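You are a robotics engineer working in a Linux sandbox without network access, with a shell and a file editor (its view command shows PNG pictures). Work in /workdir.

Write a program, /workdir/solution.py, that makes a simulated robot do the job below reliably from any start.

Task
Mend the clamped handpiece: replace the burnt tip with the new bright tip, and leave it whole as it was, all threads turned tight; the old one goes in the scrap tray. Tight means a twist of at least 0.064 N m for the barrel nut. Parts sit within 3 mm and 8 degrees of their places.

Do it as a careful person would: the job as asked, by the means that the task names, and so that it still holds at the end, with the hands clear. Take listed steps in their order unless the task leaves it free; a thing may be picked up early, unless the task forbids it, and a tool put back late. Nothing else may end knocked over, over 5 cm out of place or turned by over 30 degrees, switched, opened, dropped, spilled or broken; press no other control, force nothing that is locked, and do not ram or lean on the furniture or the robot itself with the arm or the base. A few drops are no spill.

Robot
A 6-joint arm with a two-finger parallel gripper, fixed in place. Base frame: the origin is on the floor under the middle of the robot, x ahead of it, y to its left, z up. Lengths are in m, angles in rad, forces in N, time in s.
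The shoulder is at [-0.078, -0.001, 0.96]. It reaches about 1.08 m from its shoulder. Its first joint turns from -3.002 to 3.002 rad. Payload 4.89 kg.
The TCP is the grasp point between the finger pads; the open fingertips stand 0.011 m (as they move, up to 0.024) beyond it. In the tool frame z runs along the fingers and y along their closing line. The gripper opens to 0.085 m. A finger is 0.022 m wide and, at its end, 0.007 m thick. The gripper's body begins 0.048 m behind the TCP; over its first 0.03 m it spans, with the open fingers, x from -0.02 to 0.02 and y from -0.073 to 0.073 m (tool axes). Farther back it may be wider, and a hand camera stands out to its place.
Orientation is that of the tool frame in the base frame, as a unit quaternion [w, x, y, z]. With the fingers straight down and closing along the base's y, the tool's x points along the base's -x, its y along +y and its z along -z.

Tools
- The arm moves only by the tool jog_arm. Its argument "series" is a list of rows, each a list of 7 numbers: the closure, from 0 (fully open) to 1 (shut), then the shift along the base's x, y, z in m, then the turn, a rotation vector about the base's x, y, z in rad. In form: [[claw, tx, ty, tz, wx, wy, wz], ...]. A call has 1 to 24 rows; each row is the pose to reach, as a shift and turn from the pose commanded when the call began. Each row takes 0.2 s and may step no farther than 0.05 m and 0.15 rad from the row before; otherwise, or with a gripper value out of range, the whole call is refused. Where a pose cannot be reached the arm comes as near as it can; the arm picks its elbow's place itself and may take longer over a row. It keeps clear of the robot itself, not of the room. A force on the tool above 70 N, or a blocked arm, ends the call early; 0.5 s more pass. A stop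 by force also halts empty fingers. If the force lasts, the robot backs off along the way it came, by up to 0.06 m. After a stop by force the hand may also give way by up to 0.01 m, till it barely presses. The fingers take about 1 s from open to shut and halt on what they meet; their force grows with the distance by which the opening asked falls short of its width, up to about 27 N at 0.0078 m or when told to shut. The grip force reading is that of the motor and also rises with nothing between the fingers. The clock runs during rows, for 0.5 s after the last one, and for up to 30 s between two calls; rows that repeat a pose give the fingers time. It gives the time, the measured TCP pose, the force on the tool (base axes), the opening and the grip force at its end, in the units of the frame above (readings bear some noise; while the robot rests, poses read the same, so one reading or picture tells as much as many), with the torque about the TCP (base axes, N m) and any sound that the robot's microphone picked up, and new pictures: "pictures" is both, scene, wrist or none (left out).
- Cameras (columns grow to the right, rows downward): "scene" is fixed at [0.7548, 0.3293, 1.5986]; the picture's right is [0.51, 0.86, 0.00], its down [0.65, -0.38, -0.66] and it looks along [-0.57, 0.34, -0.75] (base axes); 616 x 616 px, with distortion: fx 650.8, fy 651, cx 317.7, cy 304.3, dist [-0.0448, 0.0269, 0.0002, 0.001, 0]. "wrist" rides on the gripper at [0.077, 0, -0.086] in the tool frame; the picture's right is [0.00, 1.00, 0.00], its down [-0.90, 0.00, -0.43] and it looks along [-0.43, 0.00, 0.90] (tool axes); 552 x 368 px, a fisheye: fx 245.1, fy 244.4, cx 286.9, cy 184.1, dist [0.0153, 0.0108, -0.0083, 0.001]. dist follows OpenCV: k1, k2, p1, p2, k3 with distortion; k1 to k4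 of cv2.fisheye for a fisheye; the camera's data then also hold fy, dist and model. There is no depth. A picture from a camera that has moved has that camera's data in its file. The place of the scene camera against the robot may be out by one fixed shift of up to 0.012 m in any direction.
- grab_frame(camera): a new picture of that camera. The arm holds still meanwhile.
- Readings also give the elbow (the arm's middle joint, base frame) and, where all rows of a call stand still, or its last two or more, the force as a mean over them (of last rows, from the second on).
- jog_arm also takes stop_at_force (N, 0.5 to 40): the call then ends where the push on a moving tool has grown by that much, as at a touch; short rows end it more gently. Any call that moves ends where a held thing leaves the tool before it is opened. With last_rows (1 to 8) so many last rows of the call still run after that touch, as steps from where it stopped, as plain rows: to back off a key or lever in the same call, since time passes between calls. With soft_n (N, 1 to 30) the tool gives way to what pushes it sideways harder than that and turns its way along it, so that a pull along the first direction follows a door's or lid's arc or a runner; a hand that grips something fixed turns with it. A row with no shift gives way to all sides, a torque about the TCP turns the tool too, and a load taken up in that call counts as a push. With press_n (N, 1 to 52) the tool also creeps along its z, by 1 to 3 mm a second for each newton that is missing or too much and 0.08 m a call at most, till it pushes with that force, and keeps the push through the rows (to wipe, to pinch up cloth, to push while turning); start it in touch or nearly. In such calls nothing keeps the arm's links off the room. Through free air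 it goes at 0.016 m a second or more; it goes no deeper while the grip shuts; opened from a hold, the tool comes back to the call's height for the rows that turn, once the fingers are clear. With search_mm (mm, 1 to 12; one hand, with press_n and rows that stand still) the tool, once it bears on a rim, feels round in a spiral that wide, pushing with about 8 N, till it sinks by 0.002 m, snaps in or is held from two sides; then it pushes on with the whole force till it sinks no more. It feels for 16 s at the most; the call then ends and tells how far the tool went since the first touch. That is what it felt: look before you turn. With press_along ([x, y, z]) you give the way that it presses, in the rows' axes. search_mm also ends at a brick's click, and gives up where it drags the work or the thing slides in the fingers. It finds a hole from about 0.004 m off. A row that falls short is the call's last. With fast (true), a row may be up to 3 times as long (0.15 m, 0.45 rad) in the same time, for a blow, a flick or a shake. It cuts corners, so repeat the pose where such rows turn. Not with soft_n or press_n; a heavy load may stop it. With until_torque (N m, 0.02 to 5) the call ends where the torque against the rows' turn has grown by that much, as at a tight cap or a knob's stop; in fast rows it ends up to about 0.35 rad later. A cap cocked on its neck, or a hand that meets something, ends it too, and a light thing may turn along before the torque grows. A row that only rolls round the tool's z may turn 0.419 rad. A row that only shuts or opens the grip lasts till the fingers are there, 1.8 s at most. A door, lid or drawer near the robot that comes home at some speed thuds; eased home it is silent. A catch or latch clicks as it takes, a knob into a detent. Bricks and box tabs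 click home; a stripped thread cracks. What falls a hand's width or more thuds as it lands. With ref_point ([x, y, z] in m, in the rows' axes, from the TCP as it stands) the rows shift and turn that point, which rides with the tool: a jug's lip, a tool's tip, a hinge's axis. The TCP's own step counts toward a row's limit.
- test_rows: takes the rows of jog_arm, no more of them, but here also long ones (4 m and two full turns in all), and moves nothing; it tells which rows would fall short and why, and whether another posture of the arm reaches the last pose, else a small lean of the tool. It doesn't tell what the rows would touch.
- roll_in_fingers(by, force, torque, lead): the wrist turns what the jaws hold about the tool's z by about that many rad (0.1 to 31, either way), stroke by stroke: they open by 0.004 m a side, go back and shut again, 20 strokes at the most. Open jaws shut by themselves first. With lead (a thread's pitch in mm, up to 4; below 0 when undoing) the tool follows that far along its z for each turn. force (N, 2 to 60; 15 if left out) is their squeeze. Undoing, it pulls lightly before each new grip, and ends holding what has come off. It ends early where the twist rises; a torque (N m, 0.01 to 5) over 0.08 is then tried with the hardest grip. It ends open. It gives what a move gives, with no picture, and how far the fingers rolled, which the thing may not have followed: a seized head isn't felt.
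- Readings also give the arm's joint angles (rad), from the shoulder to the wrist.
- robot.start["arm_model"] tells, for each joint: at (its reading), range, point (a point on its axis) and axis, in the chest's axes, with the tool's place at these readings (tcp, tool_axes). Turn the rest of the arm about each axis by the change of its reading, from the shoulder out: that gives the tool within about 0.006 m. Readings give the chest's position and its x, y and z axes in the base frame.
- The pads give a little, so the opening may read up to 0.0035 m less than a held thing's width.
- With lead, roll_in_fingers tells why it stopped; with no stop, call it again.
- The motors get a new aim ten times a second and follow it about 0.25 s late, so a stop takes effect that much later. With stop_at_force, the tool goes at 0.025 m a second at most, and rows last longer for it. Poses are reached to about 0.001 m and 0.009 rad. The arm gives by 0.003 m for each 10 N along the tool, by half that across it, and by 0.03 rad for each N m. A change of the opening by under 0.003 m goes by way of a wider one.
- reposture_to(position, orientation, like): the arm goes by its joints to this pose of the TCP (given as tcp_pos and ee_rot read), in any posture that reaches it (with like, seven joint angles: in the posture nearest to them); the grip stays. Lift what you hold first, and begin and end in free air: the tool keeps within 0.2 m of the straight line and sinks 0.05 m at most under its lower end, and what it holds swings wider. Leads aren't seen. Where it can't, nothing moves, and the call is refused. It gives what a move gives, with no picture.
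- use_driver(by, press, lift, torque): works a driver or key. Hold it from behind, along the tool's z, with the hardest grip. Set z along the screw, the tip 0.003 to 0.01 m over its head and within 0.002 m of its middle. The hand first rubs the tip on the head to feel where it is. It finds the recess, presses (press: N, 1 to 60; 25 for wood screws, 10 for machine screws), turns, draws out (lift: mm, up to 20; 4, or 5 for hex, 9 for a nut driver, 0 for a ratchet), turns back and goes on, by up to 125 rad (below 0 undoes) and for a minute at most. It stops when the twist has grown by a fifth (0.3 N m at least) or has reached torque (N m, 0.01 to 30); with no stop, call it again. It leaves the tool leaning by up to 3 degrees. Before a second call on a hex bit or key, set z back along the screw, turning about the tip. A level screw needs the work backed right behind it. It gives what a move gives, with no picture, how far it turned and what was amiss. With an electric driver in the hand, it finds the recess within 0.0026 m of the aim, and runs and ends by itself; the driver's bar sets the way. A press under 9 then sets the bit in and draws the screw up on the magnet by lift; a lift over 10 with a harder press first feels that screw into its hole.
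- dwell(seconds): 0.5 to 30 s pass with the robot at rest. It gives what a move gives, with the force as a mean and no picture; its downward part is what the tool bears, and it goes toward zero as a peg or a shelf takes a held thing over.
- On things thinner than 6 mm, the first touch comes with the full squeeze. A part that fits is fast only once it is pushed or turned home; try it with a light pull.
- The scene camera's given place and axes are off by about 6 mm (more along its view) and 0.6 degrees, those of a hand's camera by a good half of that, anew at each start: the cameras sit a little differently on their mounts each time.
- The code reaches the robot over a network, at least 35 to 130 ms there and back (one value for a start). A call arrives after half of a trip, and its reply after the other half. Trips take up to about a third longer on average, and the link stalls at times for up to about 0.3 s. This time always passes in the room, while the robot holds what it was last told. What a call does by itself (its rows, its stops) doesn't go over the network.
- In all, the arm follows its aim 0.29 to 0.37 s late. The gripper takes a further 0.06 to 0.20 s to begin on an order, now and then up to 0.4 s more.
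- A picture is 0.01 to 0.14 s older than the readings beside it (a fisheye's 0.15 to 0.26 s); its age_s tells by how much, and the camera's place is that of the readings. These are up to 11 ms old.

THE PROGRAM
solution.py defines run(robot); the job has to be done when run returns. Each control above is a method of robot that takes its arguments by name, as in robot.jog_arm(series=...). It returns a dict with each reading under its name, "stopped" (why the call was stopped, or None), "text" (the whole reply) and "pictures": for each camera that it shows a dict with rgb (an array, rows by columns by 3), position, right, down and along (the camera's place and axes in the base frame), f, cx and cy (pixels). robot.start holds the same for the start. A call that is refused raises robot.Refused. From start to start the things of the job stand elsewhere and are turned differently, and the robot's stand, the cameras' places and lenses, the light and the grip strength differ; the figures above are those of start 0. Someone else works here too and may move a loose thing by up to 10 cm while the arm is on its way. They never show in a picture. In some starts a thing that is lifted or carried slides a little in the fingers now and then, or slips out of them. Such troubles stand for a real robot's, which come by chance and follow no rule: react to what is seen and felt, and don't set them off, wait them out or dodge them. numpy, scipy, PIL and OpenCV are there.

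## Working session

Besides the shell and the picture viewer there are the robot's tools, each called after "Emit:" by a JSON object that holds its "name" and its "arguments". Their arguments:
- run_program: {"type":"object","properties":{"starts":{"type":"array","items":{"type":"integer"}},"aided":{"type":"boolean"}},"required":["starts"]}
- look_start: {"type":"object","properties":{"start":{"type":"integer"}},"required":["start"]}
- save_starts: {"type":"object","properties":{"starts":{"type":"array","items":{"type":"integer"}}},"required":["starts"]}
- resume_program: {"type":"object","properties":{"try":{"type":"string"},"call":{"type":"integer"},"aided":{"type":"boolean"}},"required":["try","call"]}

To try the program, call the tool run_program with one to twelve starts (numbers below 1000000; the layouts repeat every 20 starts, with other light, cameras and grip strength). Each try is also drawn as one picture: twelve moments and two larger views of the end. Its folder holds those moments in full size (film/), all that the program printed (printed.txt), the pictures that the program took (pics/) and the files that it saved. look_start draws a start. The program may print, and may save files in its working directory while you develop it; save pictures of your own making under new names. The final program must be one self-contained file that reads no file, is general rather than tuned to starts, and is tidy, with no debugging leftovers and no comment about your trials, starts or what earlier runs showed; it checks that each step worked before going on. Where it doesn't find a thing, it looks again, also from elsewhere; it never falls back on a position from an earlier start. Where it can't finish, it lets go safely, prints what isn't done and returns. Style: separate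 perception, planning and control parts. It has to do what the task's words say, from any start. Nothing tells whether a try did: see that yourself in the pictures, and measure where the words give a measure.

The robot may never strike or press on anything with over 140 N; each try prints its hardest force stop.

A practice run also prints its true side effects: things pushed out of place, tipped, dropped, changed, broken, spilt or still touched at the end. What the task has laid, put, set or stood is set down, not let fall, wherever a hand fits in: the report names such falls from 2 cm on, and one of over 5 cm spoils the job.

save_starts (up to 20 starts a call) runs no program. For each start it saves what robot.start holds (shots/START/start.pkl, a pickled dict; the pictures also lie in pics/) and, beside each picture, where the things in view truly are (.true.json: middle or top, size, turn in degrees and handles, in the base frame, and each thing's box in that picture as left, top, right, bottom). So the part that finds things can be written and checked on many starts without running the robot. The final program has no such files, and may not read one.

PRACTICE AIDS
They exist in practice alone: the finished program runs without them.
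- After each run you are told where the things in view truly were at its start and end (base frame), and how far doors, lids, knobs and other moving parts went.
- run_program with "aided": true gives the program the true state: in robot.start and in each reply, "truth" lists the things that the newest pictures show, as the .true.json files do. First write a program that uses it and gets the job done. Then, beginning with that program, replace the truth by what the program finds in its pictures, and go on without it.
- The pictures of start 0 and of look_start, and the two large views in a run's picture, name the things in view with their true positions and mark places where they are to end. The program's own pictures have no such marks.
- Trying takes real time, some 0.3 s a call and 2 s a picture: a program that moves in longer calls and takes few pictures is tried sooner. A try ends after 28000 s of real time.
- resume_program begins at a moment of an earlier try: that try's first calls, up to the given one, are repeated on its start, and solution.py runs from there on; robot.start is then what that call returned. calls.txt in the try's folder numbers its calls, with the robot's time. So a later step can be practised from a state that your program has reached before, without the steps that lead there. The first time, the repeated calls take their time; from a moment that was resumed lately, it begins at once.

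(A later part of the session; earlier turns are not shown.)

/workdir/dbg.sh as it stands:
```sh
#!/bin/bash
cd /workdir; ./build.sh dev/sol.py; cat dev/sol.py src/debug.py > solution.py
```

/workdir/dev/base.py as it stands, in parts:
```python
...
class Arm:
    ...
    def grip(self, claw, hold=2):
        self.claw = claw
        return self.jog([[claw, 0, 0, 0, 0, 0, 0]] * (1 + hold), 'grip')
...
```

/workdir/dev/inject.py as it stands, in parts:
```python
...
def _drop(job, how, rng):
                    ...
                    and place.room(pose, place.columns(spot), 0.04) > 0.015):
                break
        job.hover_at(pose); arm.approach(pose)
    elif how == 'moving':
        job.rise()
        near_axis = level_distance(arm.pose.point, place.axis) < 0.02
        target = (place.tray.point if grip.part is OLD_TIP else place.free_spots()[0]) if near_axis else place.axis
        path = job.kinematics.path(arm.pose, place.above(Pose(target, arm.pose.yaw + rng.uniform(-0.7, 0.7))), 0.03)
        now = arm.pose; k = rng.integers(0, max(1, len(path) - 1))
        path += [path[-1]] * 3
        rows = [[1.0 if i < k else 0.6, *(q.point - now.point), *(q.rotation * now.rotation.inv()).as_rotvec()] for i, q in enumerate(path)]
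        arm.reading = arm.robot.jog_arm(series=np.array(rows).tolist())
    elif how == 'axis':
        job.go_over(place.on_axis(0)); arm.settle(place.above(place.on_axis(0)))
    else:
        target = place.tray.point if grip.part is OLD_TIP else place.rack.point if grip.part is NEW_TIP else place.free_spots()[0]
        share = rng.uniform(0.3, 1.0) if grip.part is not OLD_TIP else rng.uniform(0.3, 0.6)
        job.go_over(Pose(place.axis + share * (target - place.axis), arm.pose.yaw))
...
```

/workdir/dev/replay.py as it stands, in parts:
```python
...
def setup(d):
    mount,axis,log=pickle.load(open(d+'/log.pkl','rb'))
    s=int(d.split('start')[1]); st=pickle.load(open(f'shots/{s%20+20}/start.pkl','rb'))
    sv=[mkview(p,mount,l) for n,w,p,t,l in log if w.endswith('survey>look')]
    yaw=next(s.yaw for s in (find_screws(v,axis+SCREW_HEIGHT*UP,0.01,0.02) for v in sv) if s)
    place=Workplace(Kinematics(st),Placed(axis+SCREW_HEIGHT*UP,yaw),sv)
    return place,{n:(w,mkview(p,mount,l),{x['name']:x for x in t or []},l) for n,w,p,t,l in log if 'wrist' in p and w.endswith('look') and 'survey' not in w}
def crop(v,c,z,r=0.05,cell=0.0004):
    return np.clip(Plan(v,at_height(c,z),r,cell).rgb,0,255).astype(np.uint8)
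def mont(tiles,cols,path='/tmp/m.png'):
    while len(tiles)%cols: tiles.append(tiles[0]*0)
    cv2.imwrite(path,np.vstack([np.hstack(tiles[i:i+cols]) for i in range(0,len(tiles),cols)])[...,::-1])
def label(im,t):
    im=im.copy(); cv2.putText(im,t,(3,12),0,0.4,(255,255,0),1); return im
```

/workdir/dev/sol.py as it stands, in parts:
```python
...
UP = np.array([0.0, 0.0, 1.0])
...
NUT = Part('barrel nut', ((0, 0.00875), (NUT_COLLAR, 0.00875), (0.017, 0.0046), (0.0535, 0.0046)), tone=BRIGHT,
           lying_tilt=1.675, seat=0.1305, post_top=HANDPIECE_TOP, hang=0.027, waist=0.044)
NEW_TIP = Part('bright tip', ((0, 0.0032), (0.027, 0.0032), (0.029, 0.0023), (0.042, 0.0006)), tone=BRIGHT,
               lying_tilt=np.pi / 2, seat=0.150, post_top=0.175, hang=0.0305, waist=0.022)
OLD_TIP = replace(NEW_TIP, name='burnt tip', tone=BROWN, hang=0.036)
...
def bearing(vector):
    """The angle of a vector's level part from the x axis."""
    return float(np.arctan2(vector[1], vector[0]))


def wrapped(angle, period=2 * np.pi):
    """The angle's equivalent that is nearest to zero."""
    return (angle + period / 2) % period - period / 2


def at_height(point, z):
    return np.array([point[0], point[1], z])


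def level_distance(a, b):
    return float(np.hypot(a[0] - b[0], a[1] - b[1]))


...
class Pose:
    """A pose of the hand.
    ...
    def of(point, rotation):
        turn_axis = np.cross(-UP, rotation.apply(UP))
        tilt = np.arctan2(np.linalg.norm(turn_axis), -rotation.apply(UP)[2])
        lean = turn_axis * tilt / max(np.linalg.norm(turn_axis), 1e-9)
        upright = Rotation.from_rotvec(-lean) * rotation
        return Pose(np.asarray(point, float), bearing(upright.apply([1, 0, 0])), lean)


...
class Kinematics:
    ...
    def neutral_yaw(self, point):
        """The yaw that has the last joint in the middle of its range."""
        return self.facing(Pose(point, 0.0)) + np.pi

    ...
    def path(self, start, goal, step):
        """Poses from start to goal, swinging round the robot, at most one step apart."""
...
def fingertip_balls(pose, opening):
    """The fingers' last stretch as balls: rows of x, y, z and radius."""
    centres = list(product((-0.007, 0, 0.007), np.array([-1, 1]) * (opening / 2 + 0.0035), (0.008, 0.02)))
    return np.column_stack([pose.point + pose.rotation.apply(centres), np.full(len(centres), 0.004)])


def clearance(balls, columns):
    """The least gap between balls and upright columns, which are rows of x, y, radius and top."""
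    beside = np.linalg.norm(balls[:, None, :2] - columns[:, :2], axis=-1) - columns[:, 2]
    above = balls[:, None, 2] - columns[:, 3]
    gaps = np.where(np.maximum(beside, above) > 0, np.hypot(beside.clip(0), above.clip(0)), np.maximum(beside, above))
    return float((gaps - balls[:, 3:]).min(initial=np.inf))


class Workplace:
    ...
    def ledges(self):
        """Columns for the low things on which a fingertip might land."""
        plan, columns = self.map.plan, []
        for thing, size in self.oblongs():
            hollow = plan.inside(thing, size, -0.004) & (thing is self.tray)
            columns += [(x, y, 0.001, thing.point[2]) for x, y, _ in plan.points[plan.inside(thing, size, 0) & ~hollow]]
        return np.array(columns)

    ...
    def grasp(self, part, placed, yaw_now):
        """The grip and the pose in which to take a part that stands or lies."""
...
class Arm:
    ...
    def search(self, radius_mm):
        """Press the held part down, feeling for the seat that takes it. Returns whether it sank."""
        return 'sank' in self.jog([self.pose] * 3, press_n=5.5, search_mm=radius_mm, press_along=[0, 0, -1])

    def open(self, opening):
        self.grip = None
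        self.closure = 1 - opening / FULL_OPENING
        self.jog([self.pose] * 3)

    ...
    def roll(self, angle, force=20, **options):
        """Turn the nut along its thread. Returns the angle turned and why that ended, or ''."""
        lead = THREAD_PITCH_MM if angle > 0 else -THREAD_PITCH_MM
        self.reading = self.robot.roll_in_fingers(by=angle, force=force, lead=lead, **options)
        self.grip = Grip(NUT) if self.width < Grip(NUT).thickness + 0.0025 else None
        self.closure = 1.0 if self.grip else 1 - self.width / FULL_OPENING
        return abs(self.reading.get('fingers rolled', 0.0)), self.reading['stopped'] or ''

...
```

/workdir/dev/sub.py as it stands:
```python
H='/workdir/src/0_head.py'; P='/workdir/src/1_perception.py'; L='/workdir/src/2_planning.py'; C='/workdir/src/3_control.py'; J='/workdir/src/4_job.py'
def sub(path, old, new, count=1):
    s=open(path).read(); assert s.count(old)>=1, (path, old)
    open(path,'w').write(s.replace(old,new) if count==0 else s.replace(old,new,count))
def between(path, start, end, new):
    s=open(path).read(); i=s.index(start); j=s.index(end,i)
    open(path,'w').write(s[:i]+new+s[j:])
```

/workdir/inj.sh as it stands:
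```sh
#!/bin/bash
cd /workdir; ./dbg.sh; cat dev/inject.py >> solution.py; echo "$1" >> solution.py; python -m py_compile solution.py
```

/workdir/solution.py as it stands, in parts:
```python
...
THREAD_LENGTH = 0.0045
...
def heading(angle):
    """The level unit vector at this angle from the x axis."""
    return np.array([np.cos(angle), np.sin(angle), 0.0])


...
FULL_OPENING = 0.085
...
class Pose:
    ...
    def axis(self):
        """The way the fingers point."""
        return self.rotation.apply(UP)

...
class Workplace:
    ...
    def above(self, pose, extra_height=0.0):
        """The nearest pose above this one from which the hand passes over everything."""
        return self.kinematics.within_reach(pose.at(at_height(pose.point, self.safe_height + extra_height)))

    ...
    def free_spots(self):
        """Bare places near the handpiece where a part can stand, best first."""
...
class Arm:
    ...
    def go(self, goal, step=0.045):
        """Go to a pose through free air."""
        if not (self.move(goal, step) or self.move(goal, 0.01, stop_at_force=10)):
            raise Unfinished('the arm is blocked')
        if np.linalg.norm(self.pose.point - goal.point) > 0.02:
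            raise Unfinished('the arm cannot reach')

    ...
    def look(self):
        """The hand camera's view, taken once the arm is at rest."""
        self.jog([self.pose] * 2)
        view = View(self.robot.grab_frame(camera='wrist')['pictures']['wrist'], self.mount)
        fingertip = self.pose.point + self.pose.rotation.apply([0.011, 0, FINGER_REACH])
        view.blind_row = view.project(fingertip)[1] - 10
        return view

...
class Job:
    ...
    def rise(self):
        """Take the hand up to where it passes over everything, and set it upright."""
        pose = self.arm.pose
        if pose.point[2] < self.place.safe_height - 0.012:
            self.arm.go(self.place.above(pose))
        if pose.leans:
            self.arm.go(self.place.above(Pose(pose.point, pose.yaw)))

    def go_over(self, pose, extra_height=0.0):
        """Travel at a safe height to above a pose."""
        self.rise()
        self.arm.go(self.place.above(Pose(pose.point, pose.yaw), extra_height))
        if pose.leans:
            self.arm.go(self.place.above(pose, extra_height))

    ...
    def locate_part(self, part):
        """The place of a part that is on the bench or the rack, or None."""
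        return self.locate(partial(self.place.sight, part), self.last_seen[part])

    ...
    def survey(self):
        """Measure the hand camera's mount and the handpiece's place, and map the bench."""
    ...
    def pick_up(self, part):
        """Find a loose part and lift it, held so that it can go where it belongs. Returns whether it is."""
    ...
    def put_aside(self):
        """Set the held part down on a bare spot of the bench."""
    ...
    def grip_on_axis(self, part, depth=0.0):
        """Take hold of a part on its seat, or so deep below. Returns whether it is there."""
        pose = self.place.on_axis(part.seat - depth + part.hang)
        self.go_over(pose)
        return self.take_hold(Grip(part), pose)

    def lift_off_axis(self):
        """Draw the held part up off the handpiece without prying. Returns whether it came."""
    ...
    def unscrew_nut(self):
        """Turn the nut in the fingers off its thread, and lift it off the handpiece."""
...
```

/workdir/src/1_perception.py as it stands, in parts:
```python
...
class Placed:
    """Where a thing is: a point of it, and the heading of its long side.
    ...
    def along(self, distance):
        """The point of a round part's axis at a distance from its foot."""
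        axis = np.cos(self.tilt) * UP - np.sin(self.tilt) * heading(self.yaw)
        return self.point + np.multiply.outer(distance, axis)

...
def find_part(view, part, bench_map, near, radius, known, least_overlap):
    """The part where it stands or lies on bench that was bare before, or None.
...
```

View /tmp/m.png

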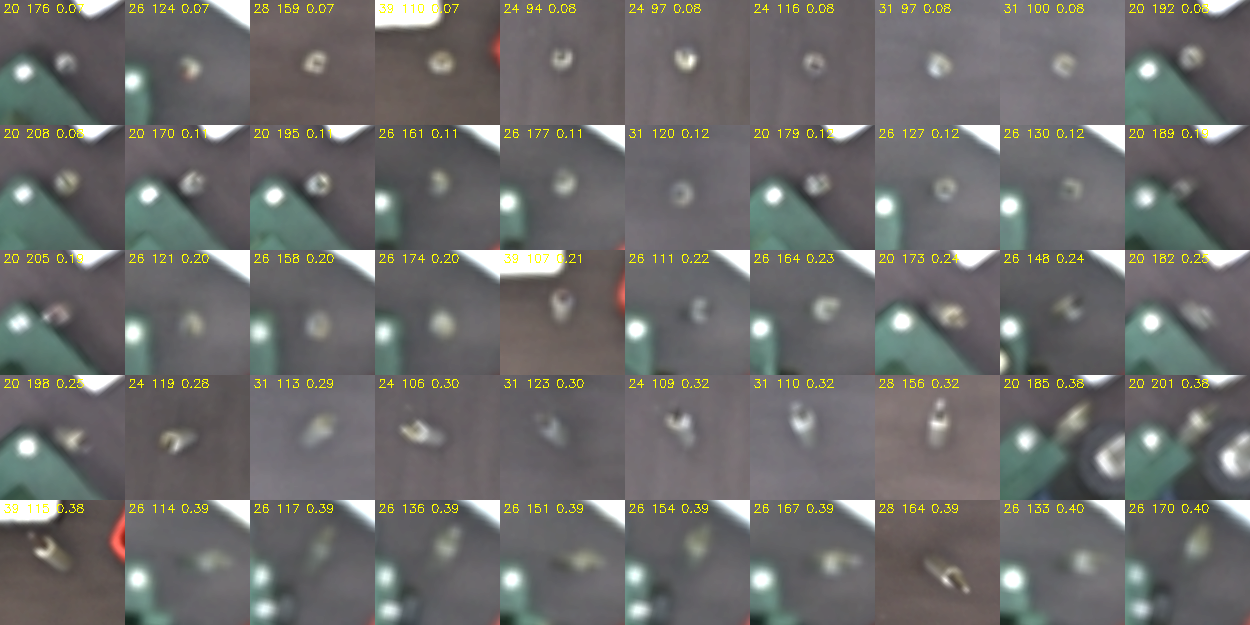

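```bash
cd /workdir; python - <<'E'
import sys; sys.path.insert(0,'/workdir/dev')
from sub import *
sub('/workdir/dev/inject.py',"        now = arm.pose; k = rng.integers(0, max(1, len(path) - 1))\n","        path = path[:20]\n        now = arm.pose; k = rng.integers(0, max(1, len(path) - 1))\n")
E
./inj.sh "_hook('lay_in_tray', {'burnt tip': 'moving'}); _hook('thread_on', {'bright tip': 'moving'}); _hook('put_aside', {'barrel nut': 'moving'})"
```

```text
(no output)
```

Emit:
{"name": "run_program", "arguments": {"starts": [20,21,23,24,26,28,33,36,39], "aided": true}}

```text
start 20: the program ran to its end; ended at 703 s after 303 calls; force stops 0; side effects: it old was dropped, not set down; picture: runs/036_start20/film.png
truly, at the start (base frame, m): bright tip middle [0.438, 0.602, 0.79], turned 58.0 degrees; barrel nut middle [0.41, 0.679, 0.913], turned 45.0 degrees; burnt tip middle [0.41, 0.679, 0.931], turned 45.0 degrees; scrap top [0.538, 0.646, 0.764], turned 114.0 degrees
truly, at the end (base frame, m): bright tip middle [0.419, 0.663, 0.771], turned 15.0 degrees; barrel nut middle [0.28, 0.676, 0.767], turned -111.0 degrees; burnt tip middle [0.475, 0.658, 0.763], turned -62.0 degrees; scrap top [0.538, 0.646, 0.764], turned 114.0 degrees; charger plug middle [0.286, 0.774, 0.802], turned -135.0 degrees; scrap tray middle [0.538, 0.646, 0.769], turned 114.0 degrees; tip rack middle [0.426, 0.584, 0.77], turned 58.0 degrees; dead board middle [0.396, 0.849, 0.761], turned -129.0 degrees; donor board middle [0.445, 0.898, 0.761], turned -132.0 degrees; charger cord middle [0.304, 0.945, 0.78]; white usb-a plug middle [0.415, 0.982, 0.764], turned -162.0 degrees
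INJECT barrel nut moving [-0.112 -0.016  0.278] after call 37
Note: the barrel nut slipped out of the fingers.
INJECT burnt tip moving [ 0.128 -0.033  0.278] after call 65
Note: the burnt tip slipped out of the fingers.
INJECT bright tip moving [-0.     0.     0.278] after call 183
Note: the bright tip slipped out of the fingers.
Stopped: the bright tip could not be found and picked up.
Not done: bringing the burnt tip, which got lost, to the tray; fitting the bright tip; screwing the barrel nut tight.

start 21: the program ran to its end; ended at 750 s after 338 calls; force stops 0; side effects: it old was dropped, not set down; picture: runs/036_start21/film.png
truly, at the start (base frame, m): bright tip middle [0.53, 0.111, 0.79], turned 7.0 degrees; barrel nut middle [0.57, 0.19, 0.913], turned 0.0 degrees; scrap top [0.615, 0.064, 0.764], turned 133.0 degrees
truly, at the end (base frame, m): bright tip middle [0.532, 0.13, 0.763], turned -80.0 degrees; barrel nut middle [0.685, 0.144, 0.787], turned -114.0 degrees; burnt tip middle [0.593, 0.111, 0.763], turned 42.0 degrees; scrap top [0.618, 0.053, 0.764], turned 148.0 degrees; charger plug middle [0.55, 0.345, 0.802], turned 180.0 degrees; dead board middle [0.68, 0.32, 0.761], turned -174.0 degrees; donor board middle [0.75, 0.32, 0.761], turned -177.0 degrees; scrap tray middle [0.618, 0.053, 0.769], turned 148.0 degrees; phone cell middle [0.86, 0.31, 0.763], turned 176.0 degrees; tip rack middle [0.512, 0.111, 0.77], turned 7.0 degrees; white usb-a plug middle [0.788, 0.4, 0.764], turned 153.0 degrees; charger cord middle [0.683, 0.453, 0.78]; cleaning rag middle [0.824, 0.452, 0.764]; wire offcut middle [0.873, 0.455, 0.764], turned -180.0 degrees
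INJECT barrel nut moving [ 0.146 -0.065  0.279] after call 39
Note: the barrel nut slipped out of the fingers.
INJECT burnt tip moving [ 0.044 -0.125  0.277] after call 67
Note: the burnt tip slipped out of the fingers.
INJECT bright tip moving [0.001 0.001 0.279] after call 256
Note: the bright tip slipped out of the fingers.
Stopped: the bright tip could not be found and picked up.
Not done: bringing the burnt tip, which got lost, to the tray; fitting the bright tip; screwing the barrel nut tight.

start 23: the program ran to its end; ended at 592 s after 258 calls; force stops 0; side effects: it old was dropped, not set down; picture: runs/036_start23/film.png
truly, at the start (base frame, m): bright tip middle [0.551, -0.496, 0.79], turned -52.0 degrees; barrel nut middle [0.608, -0.339, 0.913], turned -45.0 degrees; burnt tip middle [0.608, -0.339, 0.931], turned -45.0 degrees; scrap top [0.612, -0.424, 0.764], turned 120.0 degrees
truly, at the end (base frame, m): bright tip middle [0.603, -0.364, 0.789], turned -89.0 degrees; barrel nut middle [0.504, -0.371, 0.787], turned -11.0 degrees; burnt tip middle [0.632, -0.376, 0.763], turned 112.0 degrees; scrap top [0.612, -0.424, 0.764], turned 120.0 degrees; scrap tray middle [0.612, -0.424, 0.769], turned 120.0 degrees; dead board middle [0.778, -0.325, 0.761], turned 141.0 degrees; charger plug middle [0.704, -0.216, 0.802], turned 135.0 degrees; donor board middle [0.827, -0.375, 0.761], turned 138.0 degrees; tip rack middle [0.538, -0.479, 0.77], turned -52.0 degrees; phone cell middle [0.898, -0.46, 0.763], turned 131.0 degrees; white usb-a plug middle [0.911, -0.345, 0.764], turned 108.0 degrees; charger cord middle [0.875, -0.233, 0.78]; phone cell middle [0.951, -0.506, 0.763], turned 131.0 degrees; cleaning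 rag middle [0.973, -0.334, 0.764]; wire offcut middle [1.01, -0.366, 0.764], turned 135.0 degrees
INJECT barrel nut moving [-0.131 -0.039  0.277] after call 41
Note: the barrel nut slipped out of the fingers.
INJECT burnt tip moving [ 0.004 -0.084  0.277] after call 74
Note: the burnt tip slipped out of the fingers.
INJECT bright tip moving [-0.001 -0.001  0.277] after call 214
Note: the bright tip slipped out of the fingers.
Stopped: the bright tip could not be found and picked up.
Not done: bringing the burnt tip, which got lost, to the tray; fitting the bright tip; screwing the barrel nut tight.

start 24: the program ran to its end; ended at 978 s after 351 calls; force stops 0; side effects: it old was dropped, not set down; picture: runs/036_start24/film.png
truly, at the start (base frame, m): bright tip middle [0.26, -0.606, 0.79], turned -77.0 degrees; barrel nut middle [0.39, -0.57, 0.913], turned -90.0 degrees; burnt tip middle [0.39, -0.57, 0.931], turned -90.0 degrees; scrap top [0.385, -0.649, 0.764], turned 108.0 degrees; charger plug middle [0.545, -0.55, 0.802], turned 90.0 degrees; tip rack middle [0.255, -0.585, 0.77], turned -77.0 degrees; scrap tray middle [0.385, -0.649, 0.769], turned 108.0 degrees
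truly, at the end (base frame, m): bright tip middle [0.39, -0.57, 0.931], turned -93.0 degrees; barrel nut middle [0.39, -0.57, 0.913], turned -72.0 degrees; burnt tip middle [0.387, -0.611, 0.781], turned -91.0 degrees; scrap top [0.385, -0.649, 0.764], turned 108.0 degrees; scrap tray middle [0.385, -0.649, 0.769], turned 108.0 degrees; charger plug middle [0.545, -0.55, 0.802], turned 90.0 degrees; dead board middle [0.52, -0.68, 0.761], turned 96.0 degrees; donor board middle [0.52, -0.75, 0.761], turned 93.0 degrees; phone cell middle [0.51, -0.86, 0.763], turned 86.0 degrees; white usb-a plug middle [0.601, -0.788, 0.764], turned 64.0 degrees; charger cord middle [0.654, -0.683, 0.78]; tip rack middle [0.255, -0.585, 0.77], turned -77.0 degrees; phone cell middle [0.515, -0.93, 0.763], turned 86.0 degrees; cleaning rag middle [0.652, -0.824, 0.764]
INJECT barrel nut moving [-0.09   0.068  0.276] after call 42
Note: the barrel nut slipped out of the fingers.
INJECT burnt tip moving [-0.004 -0.078  0.277] after call 74
Note: the burnt tip slipped out of the fingers.
INJECT bright tip moving [0.    0.001 0.278] after call 208
Note: the bright tip slipped out of the fingers.
Not done: bringing the burnt tip, which got lost, to the tray.

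start 26: the program ran to its end; ended at 781 s after 391 calls; force stops 0; side effects: it old was dropped, not set down; picture: runs/036_start26/film.png
truly, at the start (base frame, m): bright tip middle [0.648, 0.181, 0.79], turned 33.0 degrees; barrel nut middle [0.57, 0.24, 0.913], turned 0.0 degrees; burnt tip middle [0.57, 0.24, 0.931], turned 0.0 degrees; scrap top [0.655, 0.278, 0.764], turned 18.0 degrees; tip rack middle [0.629, 0.169, 0.77], turned 33.0 degrees; scrap tray middle [0.655, 0.278, 0.769], turned 18.0 degrees; charger plug middle [0.55, 0.395, 0.802], turned 180.0 degrees
truly, at the end (base frame, m): bright tip middle [0.614, 0.213, 0.781], turned 22.0 degrees; barrel nut middle [0.536, 0.186, 0.787], turned 42.0 degrees; burnt tip middle [0.605, 0.273, 0.763], turned -161.0 degrees; scrap top [0.655, 0.278, 0.764], turned 17.0 degrees; scrap tray middle [0.655, 0.278, 0.769], turned 17.0 degrees; charger plug middle [0.55, 0.395, 0.802], turned 180.0 degrees; dead board middle [0.68, 0.37, 0.761], turned -174.0 degrees; tip rack middle [0.629, 0.17, 0.77], turned 34.0 degrees; donor board middle [0.75, 0.37, 0.761], turned -177.0 degrees; phone cell middle [0.86, 0.36, 0.763], turned 176.0 degrees; white usb-a plug middle [0.788, 0.45, 0.764], turned 153.0 degrees; charger cord middle [0.683, 0.503, 0.78]; phone cell middle [0.93, 0.365, 0.763], turned 176.0 degrees; cleaning rag middle [0.824, 0.502, 0.764]; wire offcut middle [0.873, 0.505, 0.764], turned -180.0 degrees
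INJECT barrel nut moving [-0.07  -0.094  0.277] after call 38
Note: the barrel nut slipped out of the fingers.
INJECT burnt tip moving [0.085 0.038 0.277] after call 70
Note: the burnt tip slipped out of the fingers.
INJECT bright tip moving [-0.001  0.     0.279] after call 228
Note: the bright tip slipped out of the fingers.
Stopped: the bright tip could not be found and picked up.
Not done: bringing the burnt tip, which got lost, to the tray; fitting the bright tip; screwing the barrel nut tight.

start 28: the program ran to its end; ended at 1087 s after 409 calls; force stops 0; side effects: it old was dropped, not set down; picture: runs/036_start28/film.png
truly, at the start (base frame, m): bright tip middle [0.592, 0.084, 0.79], turned -11.0 degrees; barrel nut middle [0.62, 0.24, 0.913], turned 0.0 degrees; burnt tip middle [0.62, 0.24, 0.931], turned 0.0 degrees; scrap top [0.697, 0.146, 0.764], turned 147.0 degrees
truly, at the end (base frame, m): bright tip middle [0.62, 0.24, 0.931], turned -143.0 degrees; barrel nut middle [0.62, 0.24, 0.913], turned -56.0 degrees; burnt tip middle [0.652, 0.184, 0.763], turned -121.0 degrees; scrap top [0.689, 0.151, 0.764], turned 149.0 degrees; charger plug middle [0.6, 0.395, 0.802], turned 180.0 degrees; dead board middle [0.73, 0.37, 0.761], turned -174.0 degrees; scrap tray middle [0.689, 0.151, 0.769], turned 149.0 degrees; donor board middle [0.8, 0.37, 0.761], turned -177.0 degrees; phone cell middle [0.91, 0.36, 0.763], turned 176.0 degrees; white usb-a plug middle [0.838, 0.45, 0.764], turned 153.0 degrees; charger cord middle [0.733, 0.503, 0.78]; tip rack middle [0.57, 0.088, 0.77], turned -11.0 degrees; phone cell middle [0.98, 0.365, 0.763], turned 176.0 degrees; cleaning rag middle [0.874, 0.502, 0.764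]; wire offcut middle [0.923, 0.505, 0.764], turned -180.0 degrees
INJECT barrel nut moving [0.077 0.014 0.277] after call 36
Note: the barrel nut slipped out of the fingers.
INJECT burnt tip moving [ 0.076 -0.093  0.276] after call 70
Note: the burnt tip slipped out of the fingers.
INJECT bright tip moving [-0.     0.001  0.278] after call 271
Note: the bright tip slipped out of the fingers.
Note: the barrel nut slipped out of the fingers.
Not done: bringing the burnt tip, which got lost, to the tray.

start 33: the program ran to its end; ended at 923 s after 326 calls; force stops 0; side effects: it old was dropped, not set down; picture: runs/036_start33/film.png
truly, at the start (base frame, m): bright tip middle [0.735, 0.135, 0.79], turned -37.0 degrees; barrel nut middle [0.77, 0.24, 0.913], turned 0.0 degrees; burnt tip middle [0.77, 0.24, 0.931], turned 0.0 degrees; scrap top [0.855, 0.16, 0.764], turned 0.0 degrees
truly, at the end (base frame, m): bright tip middle [0.77, 0.24, 0.931], turned 111.0 degrees; barrel nut middle [0.77, 0.24, 0.913], turned 57.0 degrees; scrap top [0.855, 0.16, 0.764], turned 0.0 degrees; scrap tray middle [0.855, 0.16, 0.769], turned 0.0 degrees; charger plug middle [0.75, 0.395, 0.802], turned 180.0 degrees; dead board middle [0.88, 0.37, 0.761], turned -174.0 degrees; tip rack middle [0.717, 0.148, 0.77], turned -37.0 degrees; donor board middle [0.95, 0.37, 0.761], turned -177.0 degrees; phone cell middle [1.06, 0.36, 0.763], turned 176.0 degrees; charger cord middle [0.883, 0.503, 0.78]; white usb-a plug middle [0.988, 0.45, 0.764], turned 153.0 degrees; phone cell middle [1.13, 0.365, 0.763], turned 176.0 degrees; cleaning rag middle [1.024, 0.502, 0.764]
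INJECT barrel nut moving [0.081 0.062 0.278] after call 37
Note: the barrel nut slipped out of the fingers.
INJECT burnt tip moving [ 0.085 -0.08   0.277] after call 65
Note: the burnt tip slipped out of the fingers.
INJECT bright tip moving [-0.001 -0.001  0.275] after call 200
Note: the bright tip slipped out of the fingers.
Not done: bringing the burnt tip, which got lost, to the tray.

start 36: the program ran to its end; ended at 1175 s after 425 calls; force stops 0; side effects: it old was dropped, not set down; picture: runs/036_start36/film.png
truly, at the start (base frame, m): bright tip middle [0.639, 0.065, 0.79], turned -12.0 degrees; barrel nut middle [0.67, 0.19, 0.913], turned 0.0 degrees; burnt tip middle [0.67, 0.19, 0.931], turned 0.0 degrees; scrap top [0.73, 0.071, 0.764], turned -130.0 degrees
truly, at the end (base frame, m): bright tip middle [0.67, 0.19, 0.931], turned 30.0 degrees; barrel nut middle [0.67, 0.19, 0.913], turned -106.0 degrees; burnt tip middle [0.688, 0.163, 0.789], turned 27.0 degrees; scrap top [0.73, 0.071, 0.764], turned -130.0 degrees; charger plug middle [0.65, 0.345, 0.802], turned 180.0 degrees; dead board middle [0.78, 0.32, 0.761], turned -174.0 degrees; donor board middle [0.85, 0.32, 0.761], turned -177.0 degrees; scrap tray middle [0.73, 0.071, 0.769], turned -130.0 degrees; phone cell middle [0.96, 0.31, 0.763], turned 176.0 degrees; white usb-a plug middle [0.888, 0.4, 0.764], turned 153.0 degrees; tip rack middle [0.616, 0.069, 0.77], turned -12.0 degrees; charger cord middle [0.783, 0.453, 0.78]; phone cell middle [1.03, 0.315, 0.763], turned 176.0 degrees; cleaning rag middle [0.924, 0.452, 0.764]
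INJECT barrel nut moving [ 0.153 -0.059  0.276] after call 36
Note: the barrel nut slipped out of the fingers.
INJECT burnt tip moving [ 0.059 -0.119  0.277] after call 75
Note: the burnt tip slipped out of the fingers.
INJECT bright tip moving [ 0.    -0.003  0.277] after call 225
Note: the bright tip slipped out of the fingers.
Not done: bringing the burnt tip, which got lost, to the tray.

start 39: the program ran to its end; ended at 882 s after 308 calls; force stops 0; side effects: it old was dropped, not set down; picture: runs/036_start39/film.png
truly, at the start (base frame, m): bright tip middle [0.678, 0.136, 0.79], turned -1.0 degrees; barrel nut middle [0.72, 0.24, 0.913], turned 0.0 degrees; burnt tip middle [0.72, 0.24, 0.931], turned 0.0 degrees; scrap top [0.757, 0.14, 0.764], turned 27.0 degrees
truly, at the end (base frame, m): bright tip middle [0.72, 0.24, 0.931], turned 78.0 degrees; barrel nut middle [0.72, 0.24, 0.913], turned 117.0 degrees; burnt tip middle [0.738, 0.202, 0.781], turned -16.0 degrees; scrap top [0.757, 0.14, 0.764], turned 27.0 degrees; charger plug middle [0.7, 0.395, 0.802], turned 180.0 degrees; dead board middle [0.83, 0.37, 0.761], turned -174.0 degrees; donor board middle [0.9, 0.37, 0.761], turned -177.0 degrees; scrap tray middle [0.757, 0.14, 0.769], turned 27.0 degrees; phone cell middle [1.01, 0.36, 0.763], turned 176.0 degrees; white usb-a plug middle [0.938, 0.451, 0.764], turned 153.0 degrees; charger cord middle [0.833, 0.504, 0.78]; tip rack middle [0.656, 0.136, 0.77], turned -1.0 degrees; phone cell middle [1.08, 0.365, 0.763], turned 176.0 degrees; cleaning rag middle [0.974, 0.502, 0.764]
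INJECT barrel nut moving [ 0.147 -0.063  0.277] after call 47
Note: the barrel nut slipped out of the fingers.
INJECT burnt tip moving [ 0.038 -0.102  0.279] after call 77
Note: the burnt tip slipped out of the fingers.
INJECT bright tip moving [0.    0.001 0.28 ] after call 156
Note: the bright tip slipped out of the fingers.
Not done: bringing the burnt tip, which got lost, to the tray.
```

```bash
cd /workdir; cat > dev/brief.py <<'E'
import sys,re
d,name,lo,hi=sys.argv[1],sys.argv[2],int(sys.argv[3]),int(sys.argv[4])
prev=None
for l in open(d+'/trace.txt'):
    n=int(l.split()[0]); w=l.split()[1]
    if not lo<=n<=hi: continue
    if ' PIC ' in l:
        m=re.search(r"\('%s', (\[[^\]]*\]), ([^,]*), ([^)]*)\)"%name,l); s=m and ' '.join(m.groups())
        tag=w.split('>'); tag='T' if 'locate_tray' in w else 'close' if 'take_up' in w else 'v' if 'views_about' in w else 'over'
        print(f'[{n} {tag}'+(f' {s}' if s!=prev else '')+']',end=' '); prev=s
    elif re.search('take_hold>(approach|feel_down|close>open|close)$|set_down>feel_down$|search$',w) or 'stopped' in l or 'heard' in l:
        m=re.search(r'p(\[[^\]]*\]) F(\[[^\]]*\]) w(\S+)',l)
        print('\n ',n,'>'.join(w.split('>')[-3:]),m.group(1),'w',m.group(3),'STOP' if 'stopped' in l else '','THUD' if 'thud' in l else '',end=' ')
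print()
E
python dev/brief.py runs/036_start21 'burnt tip' 66 245; python dev/brief.py runs/036_start39 'burnt tip' 76 150
```

```text
  67 scrap_old_tip>_drop [0.6144, 0.0639, 1.0375] w 0.0343  THUD 
  74 grip_on_axis>take_hold>approach [0.5695, 0.1888, 0.9461] w 0.0288   
  80 take_hold>close>open [0.5702, 0.1895, 0.9464] w 0.0043   [86 v [0.593, 0.111, 0.763] 42.0 90] [91 close] 
  93 take_up>take_hold>approach [0.605, 0.1035, 0.8019] w 0.024 STOP  [101 v] [106 close] 
  108 take_up>take_hold>approach [0.6044, 0.0995, 0.8016] w 0.024 STOP  [116 v] [119 v] [122 v] [125 over] [130 close] [134 v] [137 v] [140 v] [144 v] [147 over] [152 close] 
  154 take_up>take_hold>approach [0.644, 0.0462, 0.7896] w 0.024   
  156 take_up>take_hold>feel_down [0.6441, 0.0464, 0.788] w 0.024 STOP  
  157 take_up>take_hold>feel_down [0.6441, 0.0463, 0.788] w 0.024 STOP  
  159 take_hold>close>open [0.6442, 0.0461, 0.7888] w 0.004   [166 v] [169 over] [174 close None] [178 v [0.593, 0.111, 0.763] 42.0 90] [181 over] [186 close None] [190 v [0.593, 0.111, 0.763] 42.0 90] [193 v] [198 close] 
  200 take_up>take_hold>approach [0.5763, 0.0352, 0.8016] w 0.0281 STOP  [207 v] [210 v] [215 close] 
  217 take_up>take_hold>approach [0.576, 0.0345, 0.8014] w 0.0281 STOP  [224 T] [227 T] [230 T] [234 T] [237 T] [240 v] [245 close] 

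  77 scrap_old_tip>_drop [0.7575, 0.1378, 1.0391] w 0.034  THUD 
  84 grip_on_axis>take_hold>approach [0.7192, 0.2398, 0.9469] w 0.0288   
  85 take_hold>close>open [0.7192, 0.2398, 0.9468] w 0.0042   [91 v [0.738, 0.202, 0.781] -16.0 0] [94 v] [97 v] [100 v] [105 close] [109 v] [112 v] [115 v] [119 v] [122 v] [125 T] [128 T] [131 T] [135 T] [138 T] [141 v] [146 close] 
  148 take_up>take_hold>approach [0.6748, 0.1349, 0.7998] w 0.0289   
  150 take_hold>close>open [0.6769, 0.1363, 0.7997] w 0.0065   
```

```bash
cd /workdir; cat > dev/t_x.py <<'E'
from replay import *
np.set_printoptions(precision=3)
tiles=[]
for d,part,ns in (('runs/036_start21',OLD_TIP,(86,91,147,152)),('runs/036_start39',OLD_TIP,(91,100,105,109)),):
  place,views=setup(d)
  for n in ns:
    w,v,t,l=views[n]; c=np.array(t[part.name]['centre'])
    f=find_part(v,part,place.map,at_height(c,place.bench),0.25,partial(place.covered,part),0.5)
    print(d,n,c,f and (f.along(0.021),round(f.yaw,2),round(f.tilt,2)),Pose.of(l['tcp_pos'],Rotation.from_quat(np.roll(l['ee_rot'],-1))))
    im=np.clip(1.6*crop(v,c+[0.0,-0.01,0],0.763,0.075,0.0005).astype(float),0,255).astype(np.uint8)
    tiles.append(label(im,f'{d[-2:]} {n}'))
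mont(tiles,4)
E
python dev/t_x.py; for s in 20 23 24 26 28 33 36; do grep INJECT runs/036_start$s/printed.txt | grep burnt; n=$(grep "INJECT burnt" runs/036_start$s/printed.txt | awk '{print $NF}'); python dev/brief.py runs/036_start$s 'burnt tip' $((n+12)) $((n+62)) | tr -d '\n' | cut -c1-700; echo; done
```

```text
runs/036_start21 86 [0.593 0.111 0.763] (array([0.577, 0.153, 0.764]), 3.13, 1.57) Pose(point=array([0.715, 0.071, 1.039]), yaw=-3.0375824173825965, lean=array([ 0.   , -0.002,  0.   ]))
runs/036_start21 91 [0.593 0.111 0.763] (array([0.596, 0.106, 0.764]), -0.86, 1.57) Pose(point=array([0.606, 0.1  , 0.885]), yaw=2.567683697725898, lean=array([ 0.002,  0.006, -0.   ]))
runs/036_start21 147 [0.593 0.111 0.763] (array([0.602, 0.101, 0.764]), 2.32, 1.57) Pose(point=array([0.655, 0.104, 1.038]), yaw=-1.6783412773219994, lean=array([-0.004,  0.004,  0.   ]))
runs/036_start21 152 [0.593 0.111 0.763] (array([0.601, 0.101, 0.764]), 2.3, 1.57) Pose(point=array([0.64 , 0.049, 0.885]), yaw=-2.1338040120379, lean=array([-0.005, -0.003,  0.   ]))
runs/036_start39 91 [0.738 0.202 0.781] None Pose(point=array([0.854, 0.164, 1.038]), yaw=-2.9874352800279174, lean=array([-0.   ,  0.002,  0.   ]))
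runs/036_start39 100 [0.738 0.202 0.781] None Pose(point=array([0.774, 0.154, 1.078]), yaw=-3.105596540834141, lean=array([ 0.002,  0.002, -0.   ]))
runs/036_start39 105 [0.738 0.202 0.781] (array([0.742, 0.197, 0.781]), 0.0, 0.0) Pose(point=array([0.728, 0.21 , 0.885]), yaw=2.486077778450616, lean=array([-0.001, -0.002,  0.   ]))
runs/036_start39 109 [0.738 0.202 0.781] None Pose(point=array([0.845, 0.124, 1.039]), yaw=2.4879714540660944, lean=array([ 0.001,  0.002, -0.   ]))
INJECT burnt tip moving [ 0.128 -0.033  0.278] after call 65
[80 v [0.475, 0.658, 0.763] -62.0 89] [83 over] [89 close] [94 v] [100 close] [105 v] [110 close]   112 take_up>take_hold>approach [0.4589, 0.6504, 0.7956] w 0.0284     113 take_hold>close>open [0.459, 0.6503, 0.7957] w 0.0039   [120 v] [125 close]   127 take_up>take_hold>approach [0.4591, 0.6509, 0.7959] w 0.028   

INJECT burnt tip moving [ 0.004 -0.084  0.277] after call 74
[91 v [0.632, -0.376, 0.763] 112.0 89] [94 v] [97 v] [101 v] [104 over] [109 close] [113 v] [116 v] [119 v] [122 over] [125 v] [128 v] [131 over] [134 v] 

INJECT burnt tip moving [-0.004 -0.078  0.277] after call 74
[89 v [0.387, -0.611, 0.781] -91.0 0] [92 over] [98 close] [103 v] [106 over] [112 close] [117 v] [120 v] [123 v] [127 v] [130 over] [135 close] 

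INJECT burnt tip moving [0.085 0.038 0.277] after call 70
  82 take_hold>close>open [0.5696, 0.24, 0.9465] w 0.0041   [88 v [0.605, 0.273, 0.763] -161.0 90] [91 over] [94 v] [97 over] [100 v] [103 over] [106 v] [109 over] [115 close] [120 v] [123 over] [129 close]   131 take_up>take_hold>approach [0.6226, 0.2615, 0.8002] w 0.0182   

INJECT burnt tip moving [ 0.076 -0.093  0.276] after call 70
[84 v [0.658, 0.18, 0.763] -119.0 90] [89 close] [95 close]   97 take_up>take_hold>approach [0.6725, 0.1768, 0.8018] w 0.0241 STOP  [105 v] [111 close] [118 close] [125 close] [129 v] 

INJECT burnt tip moving [ 0.085 -0.08   0.277] after call 65
[81 v [0.806, 0.209, 0.781] -63.0 0] [84 over] [90 close] [95 v] [98 v] [104 close] [109 v] [112 v] [115 over] [118 v] [121 v] [124 over] [127 v] 

INJECT burnt tip moving [ 0.059 -0.119  0.277] after call 75
[90 v [0.688, 0.163, 0.789] 27.0 0] [93 over] [96 v] [99 v] [102 v] [105 over] [111 close] [116 v] [119 over] [125 close] [130 v] [133 over] 
```

View /tmp/m.png

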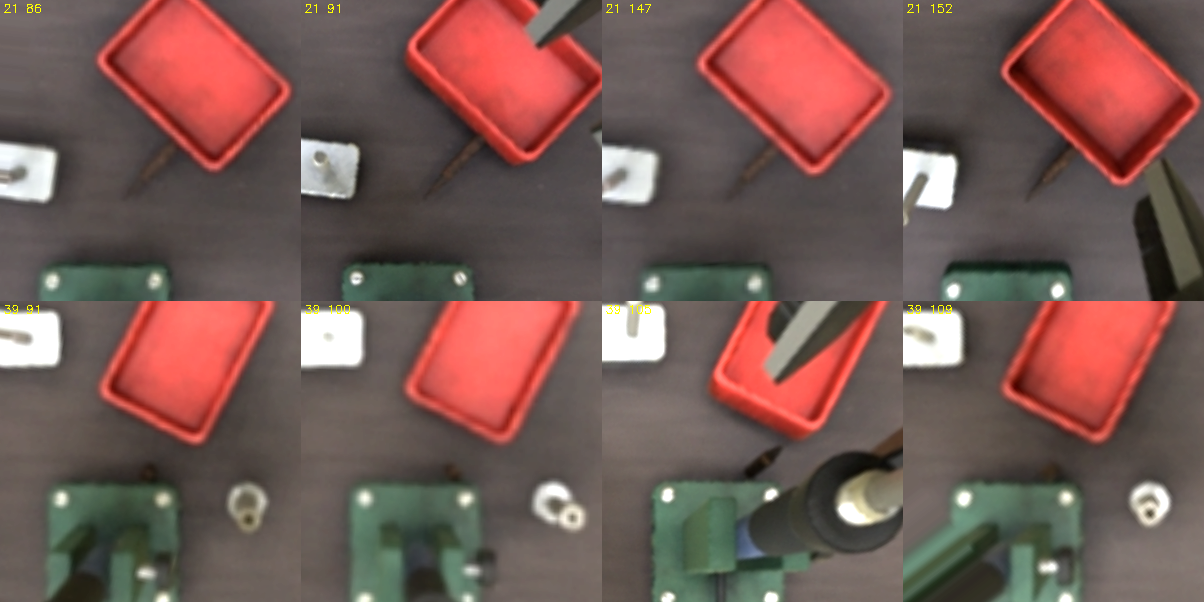

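```bash
cd /workdir; cat > dev/t_bound.py <<'E'
import sys; sys.path.insert(0,'dev')
from replay import *
import re
from multiprocessing import Pool
PARTS={p.name:p for p in (NUT,NEW_TIP,OLD_TIP)}
def true_placed(part,t,v=None):
    c=np.array(t['centre'])
    if t['tilt']<10: return Placed(c-part.length/2*UP)
    yaw=np.radians(t['yaw']-90)
    p=Placed(np.zeros(3),yaw,np.radians(t['tilt'])); p.point=c-p.along(part.length/2); return p
def work(d):
    place,L=setup(d); out=[]
    for m in re.finditer(r'INJECT (\w+ \w+) moving.*after call (\d+)',open(d+'/printed.txt').read()):
        part,n=PARTS[m.group(1)],int(m.group(2))
        t=next((T[part.name] for k,(w,v,T,l) in L.items() if k>n and part.name in T),None)
        if t is None: out.append((d[5:],part.name,'unseen')); continue
        c=np.array(t['centre']); dist=level_distance(c,place.axis)
        if c[2]>0.85: out.append((d[5:],part.name,'on handpiece')); continue
        pl=true_placed(part,t); place.loose={}
        if pl.tilt: pl.tilt=part.lying_tilt if abs(pl.tilt-part.lying_tilt)<0.1 else pl.tilt
        try:
            g,p=place.grasp(part,pl,place.kinematics.neutral_yaw(c)); gap=clearance(fingertip_balls(p,g.opening),place.ledges()); r=f'grip {g.angle:.2f} gap {gap*1000:.0f}'
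        except Unfinished: r='NO ROOM'
        got=[k for k,(w,v,T,l) in L.items() if k>n and part.name in T and level_distance(T[part.name]['centre'],c)>0.02]
        rad=abs(wrapped(pl.yaw-bearing(c-place.axis),np.pi))
        out.append((d[5:],part.name,f"d {dist:.3f} z {t['foot_top_z'][0]:.3f} tilt {t['tilt']:3d}"+(f' offradial {np.degrees(rad):.0f}' if pl.tilt else ''),r,'GOT' if got else 'left'))
    return out
if __name__=='__main__':
    with Pool(2) as p: R=p.map(work,sys.argv[1:])
    for o in sorted([o for r in R for o in r],key=lambda o:o[2]): print(*o)
E
python dev/t_bound.py runs/034_* runs/036_*
```

```text
036_start20 bright tip d 0.018 z 0.767 tilt  89 offradial 15 NO ROOM left
034_start24 bright tip d 0.025 z 0.768 tilt   0 NO ROOM left
036_start23 bright tip d 0.025 z 0.768 tilt   0 NO ROOM left
036_start36 burnt tip d 0.032 z 0.768 tilt   0 NO ROOM left
036_start24 burnt tip d 0.041 z 0.760 tilt   0 grip -0.70 gap -2 left
034_start20 bright tip d 0.042 z 0.760 tilt   0 grip -0.70 gap 2 left
036_start39 burnt tip d 0.042 z 0.760 tilt   0 grip 0.35 gap 5 left
036_start23 burnt tip d 0.043 z 0.759 tilt  89 offradial 79 NO ROOM left
036_start33 burnt tip d 0.047 z 0.760 tilt   0 grip 0.35 gap 9 left
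036_start26 burnt tip d 0.048 z 0.759 tilt  90 offradial 66 NO ROOM left
034_start28 barrel nut d 0.051 z 0.760 tilt   0 grip -0.70 gap 9 left
036_start26 bright tip d 0.052 z 0.760 tilt   0 grip 0.35 gap 2 left
034_start20 burnt tip d 0.053 z 0.760 tilt   0 grip 0.35 gap 9 left
034_start26 bright tip d 0.057 z 0.760 tilt   0 grip 0.35 gap 5 left
034_start33 bright tip d 0.058 z 0.759 tilt  90 offradial 46 NO ROOM GOT
036_start33 barrel nut d 0.059 z 0.760 tilt   0 grip 0.35 gap 5 GOT
034_start31 bright tip d 0.061 z 0.759 tilt  89 offradial 1 grip 0.95 gap 13 GOT
036_start39 bright tip d 0.061 z 0.760 tilt   0 grip 0.35 gap 7 GOT
034_start39 barrel nut d 0.062 z 0.760 tilt   0 grip 0.35 gap 10 left
036_start26 barrel nut d 0.064 z 0.760 tilt   0 grip 0.35 gap 10 left
036_start20 burnt tip d 0.068 z 0.759 tilt  89 offradial 46 grip 1.20 gap 4 left
034_start26 barrel nut d 0.068 z 0.760 tilt   0 grip 0.00 gap 12 left
036_start24 barrel nut d 0.068 z 0.760 tilt   0 grip 0.00 gap 14 GOT
036_start33 bright tip d 0.069 z 0.760 tilt   0 grip 0.00 gap 3 GOT
036_start28 barrel nut d 0.070 z 0.752 tilt  96 offradial 68 grip 1.20 gap 21 GOT
036_start21 bright tip d 0.070 z 0.759 tilt  90 offradial 47 grip 1.57 gap -4 left
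036_start28 burnt tip d 0.071 z 0.759 tilt  90 offradial 28 grip -1.20 gap 7 left
036_start39 barrel nut d 0.071 z 0.760 tilt   0 grip 0.00 gap 7 GOT
034_start21 burnt tip d 0.073 z 0.759 tilt  89 offradial 43 grip 0.95 gap 17 GOT
034_start31 burnt tip d 0.073 z 0.764 tilt   0 grip 0.35 gap 2 left
034_start21 bright tip d 0.075 z 0.759 tilt  90 offradial 2 grip 0.95 gap 2 left
034_start39 bright tip d 0.081 z 0.760 tilt   0 grip 0.00 gap 0 GOT
036_start21 burnt tip d 0.082 z 0.759 tilt  90 offradial 26 grip 1.57 gap -1 left
036_start28 bright tip d 0.086 z 0.759 tilt  89 offradial 30 grip 1.20 gap 26 GOT
036_start24 bright tip d 0.086 z 0.760 tilt   0 grip 0.00 gap 13 GOT
034_start33 burnt tip d 0.086 z 0.764 tilt   0 grip 0.00 gap 2 left
034_start26 burnt tip d 0.088 z 0.763 tilt  90 offradial 35 grip -1.57 gap 2 left
034_start33 barrel nut d 0.089 z 0.760 tilt   0 grip 0.00 gap 27 left
034_start31 barrel nut d 0.097 z 0.760 tilt   0 grip 0.00 gap 33 left
034_start20 barrel nut d 0.099 z 0.760 tilt   0 grip 0.00 gap 32 left
034_start24 barrel nut d 0.103 z 0.753 tilt  96 offradial 76 grip 1.20 gap 7 left
034_start28 bright tip d 0.109 z 0.760 tilt   0 grip 0.00 gap 13 GOT
036_start23 barrel nut d 0.109 z 0.760 tilt   0 grip 0.00 gap 41 left
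036_start36 bright tip d 0.119 z 0.769 tilt   0 grip 0.00 gap 7 GOT
034_start24 burnt tip d 0.122 z 0.759 tilt  90 offradial 24 grip 1.20 gap 3 left
036_start21 barrel nut d 0.123 z 0.760 tilt   0 grip 0.00 gap 45 left
034_start21 barrel nut d 0.126 z 0.760 tilt   0 grip 0.00 gap 46 left
036_start20 barrel nut d 0.130 z 0.753 tilt  96 offradial 22 grip 1.20 gap 50 left
034_start39 burnt tip d 0.132 z 0.761 tilt 117 offradial 64 grip -1.57 gap -3 left
036_start36 barrel nut d 0.279 z 0.756 tilt  96 offradial 6 grip 1.20 gap 198 GOT
034_start28 burnt tip on handpiece
```

```bash
cd /workdir; cp -r src src_v036; cat > dev/exp_change.py <<'E'

# ---- data for the comparison of views (development only) ----
def _again(job, poses):
    job.rise(); job.arm.open(FULL_OPENING)
    job.go_over(poses[0])
    for pose in poses:
        job.arm.go(pose); again_look(job)
    job.rise()
def again_look(job):
    return job.arm.look()
def _let_fall(job, rng, other):
    arm, place = job.arm, job.place
    job.rise()
    way = bearing(other - place.axis) + rng.uniform(-0.35, 0.35)
    r = rng.uniform(0.035, 0.09) if rng.random() < 0.7 else rng.uniform(0.09, 0.15)
    point = place.axis + r * heading(way)
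    before = place.above(Pose(point - 0.02 * heading(way), arm.pose.yaw))
    arm.go(before)
    now = arm.pose
    speed = rng.uniform(0.0, 0.02)
    rows = [[0.6, *(speed * i * heading(way)), 0, 0, 0] for i in (1, 2, 3, 3, 3)]
    arm.reading = arm.robot.jog_arm(series=np.array(rows).tolist())
    print('INJECT', arm.grip.part.name, 'moving', np.round(arm.pose.point - place.axis, 3), 'after call', job.arm.robot.n)
    arm.grip = None; arm.closure = 0.6
def _run(robot):
    job = Job(robot); arm = job.arm
    poses = []; go = arm.go
    job_first = job.first_sight_of_clamp
    def first():
        c = job_first(); arm.go = lambda p, *a: (poses.append(p), go(p, *a))[1]; return c
    job.first_sight_of_clamp = first
    job.survey(); arm.go = go
    poses = poses[-5:]; place = job.place
    rng = np.random.default_rng(int(abs(place.axis[0]) * 1e7))
    job.undone = []
    try:
        job.grip_on_axis(NUT, THREAD_LENGTH); job.unscrew_nut()
        if rng.random() < 0.6: _let_fall(job, rng, place.free_spots()[0])
        else: job.put_aside()
        _again(job, poses)
        job.locate_part(NUT)
        job.grip_on_axis(OLD_TIP); job.lift_off_axis(); _let_fall(job, rng, place.tray.point); _again(job, poses)
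        job.pick_up(NEW_TIP); _let_fall(job, rng, place.rack.point); _again(job, poses)
    except (Unfinished, Slipped, KeyError) as e:
        print('exp stopped', repr(e))
E
./dbg.sh; cat dev/exp_change.py >> solution.py; python -m py_compile solution.py
```

```text
(no output)
```

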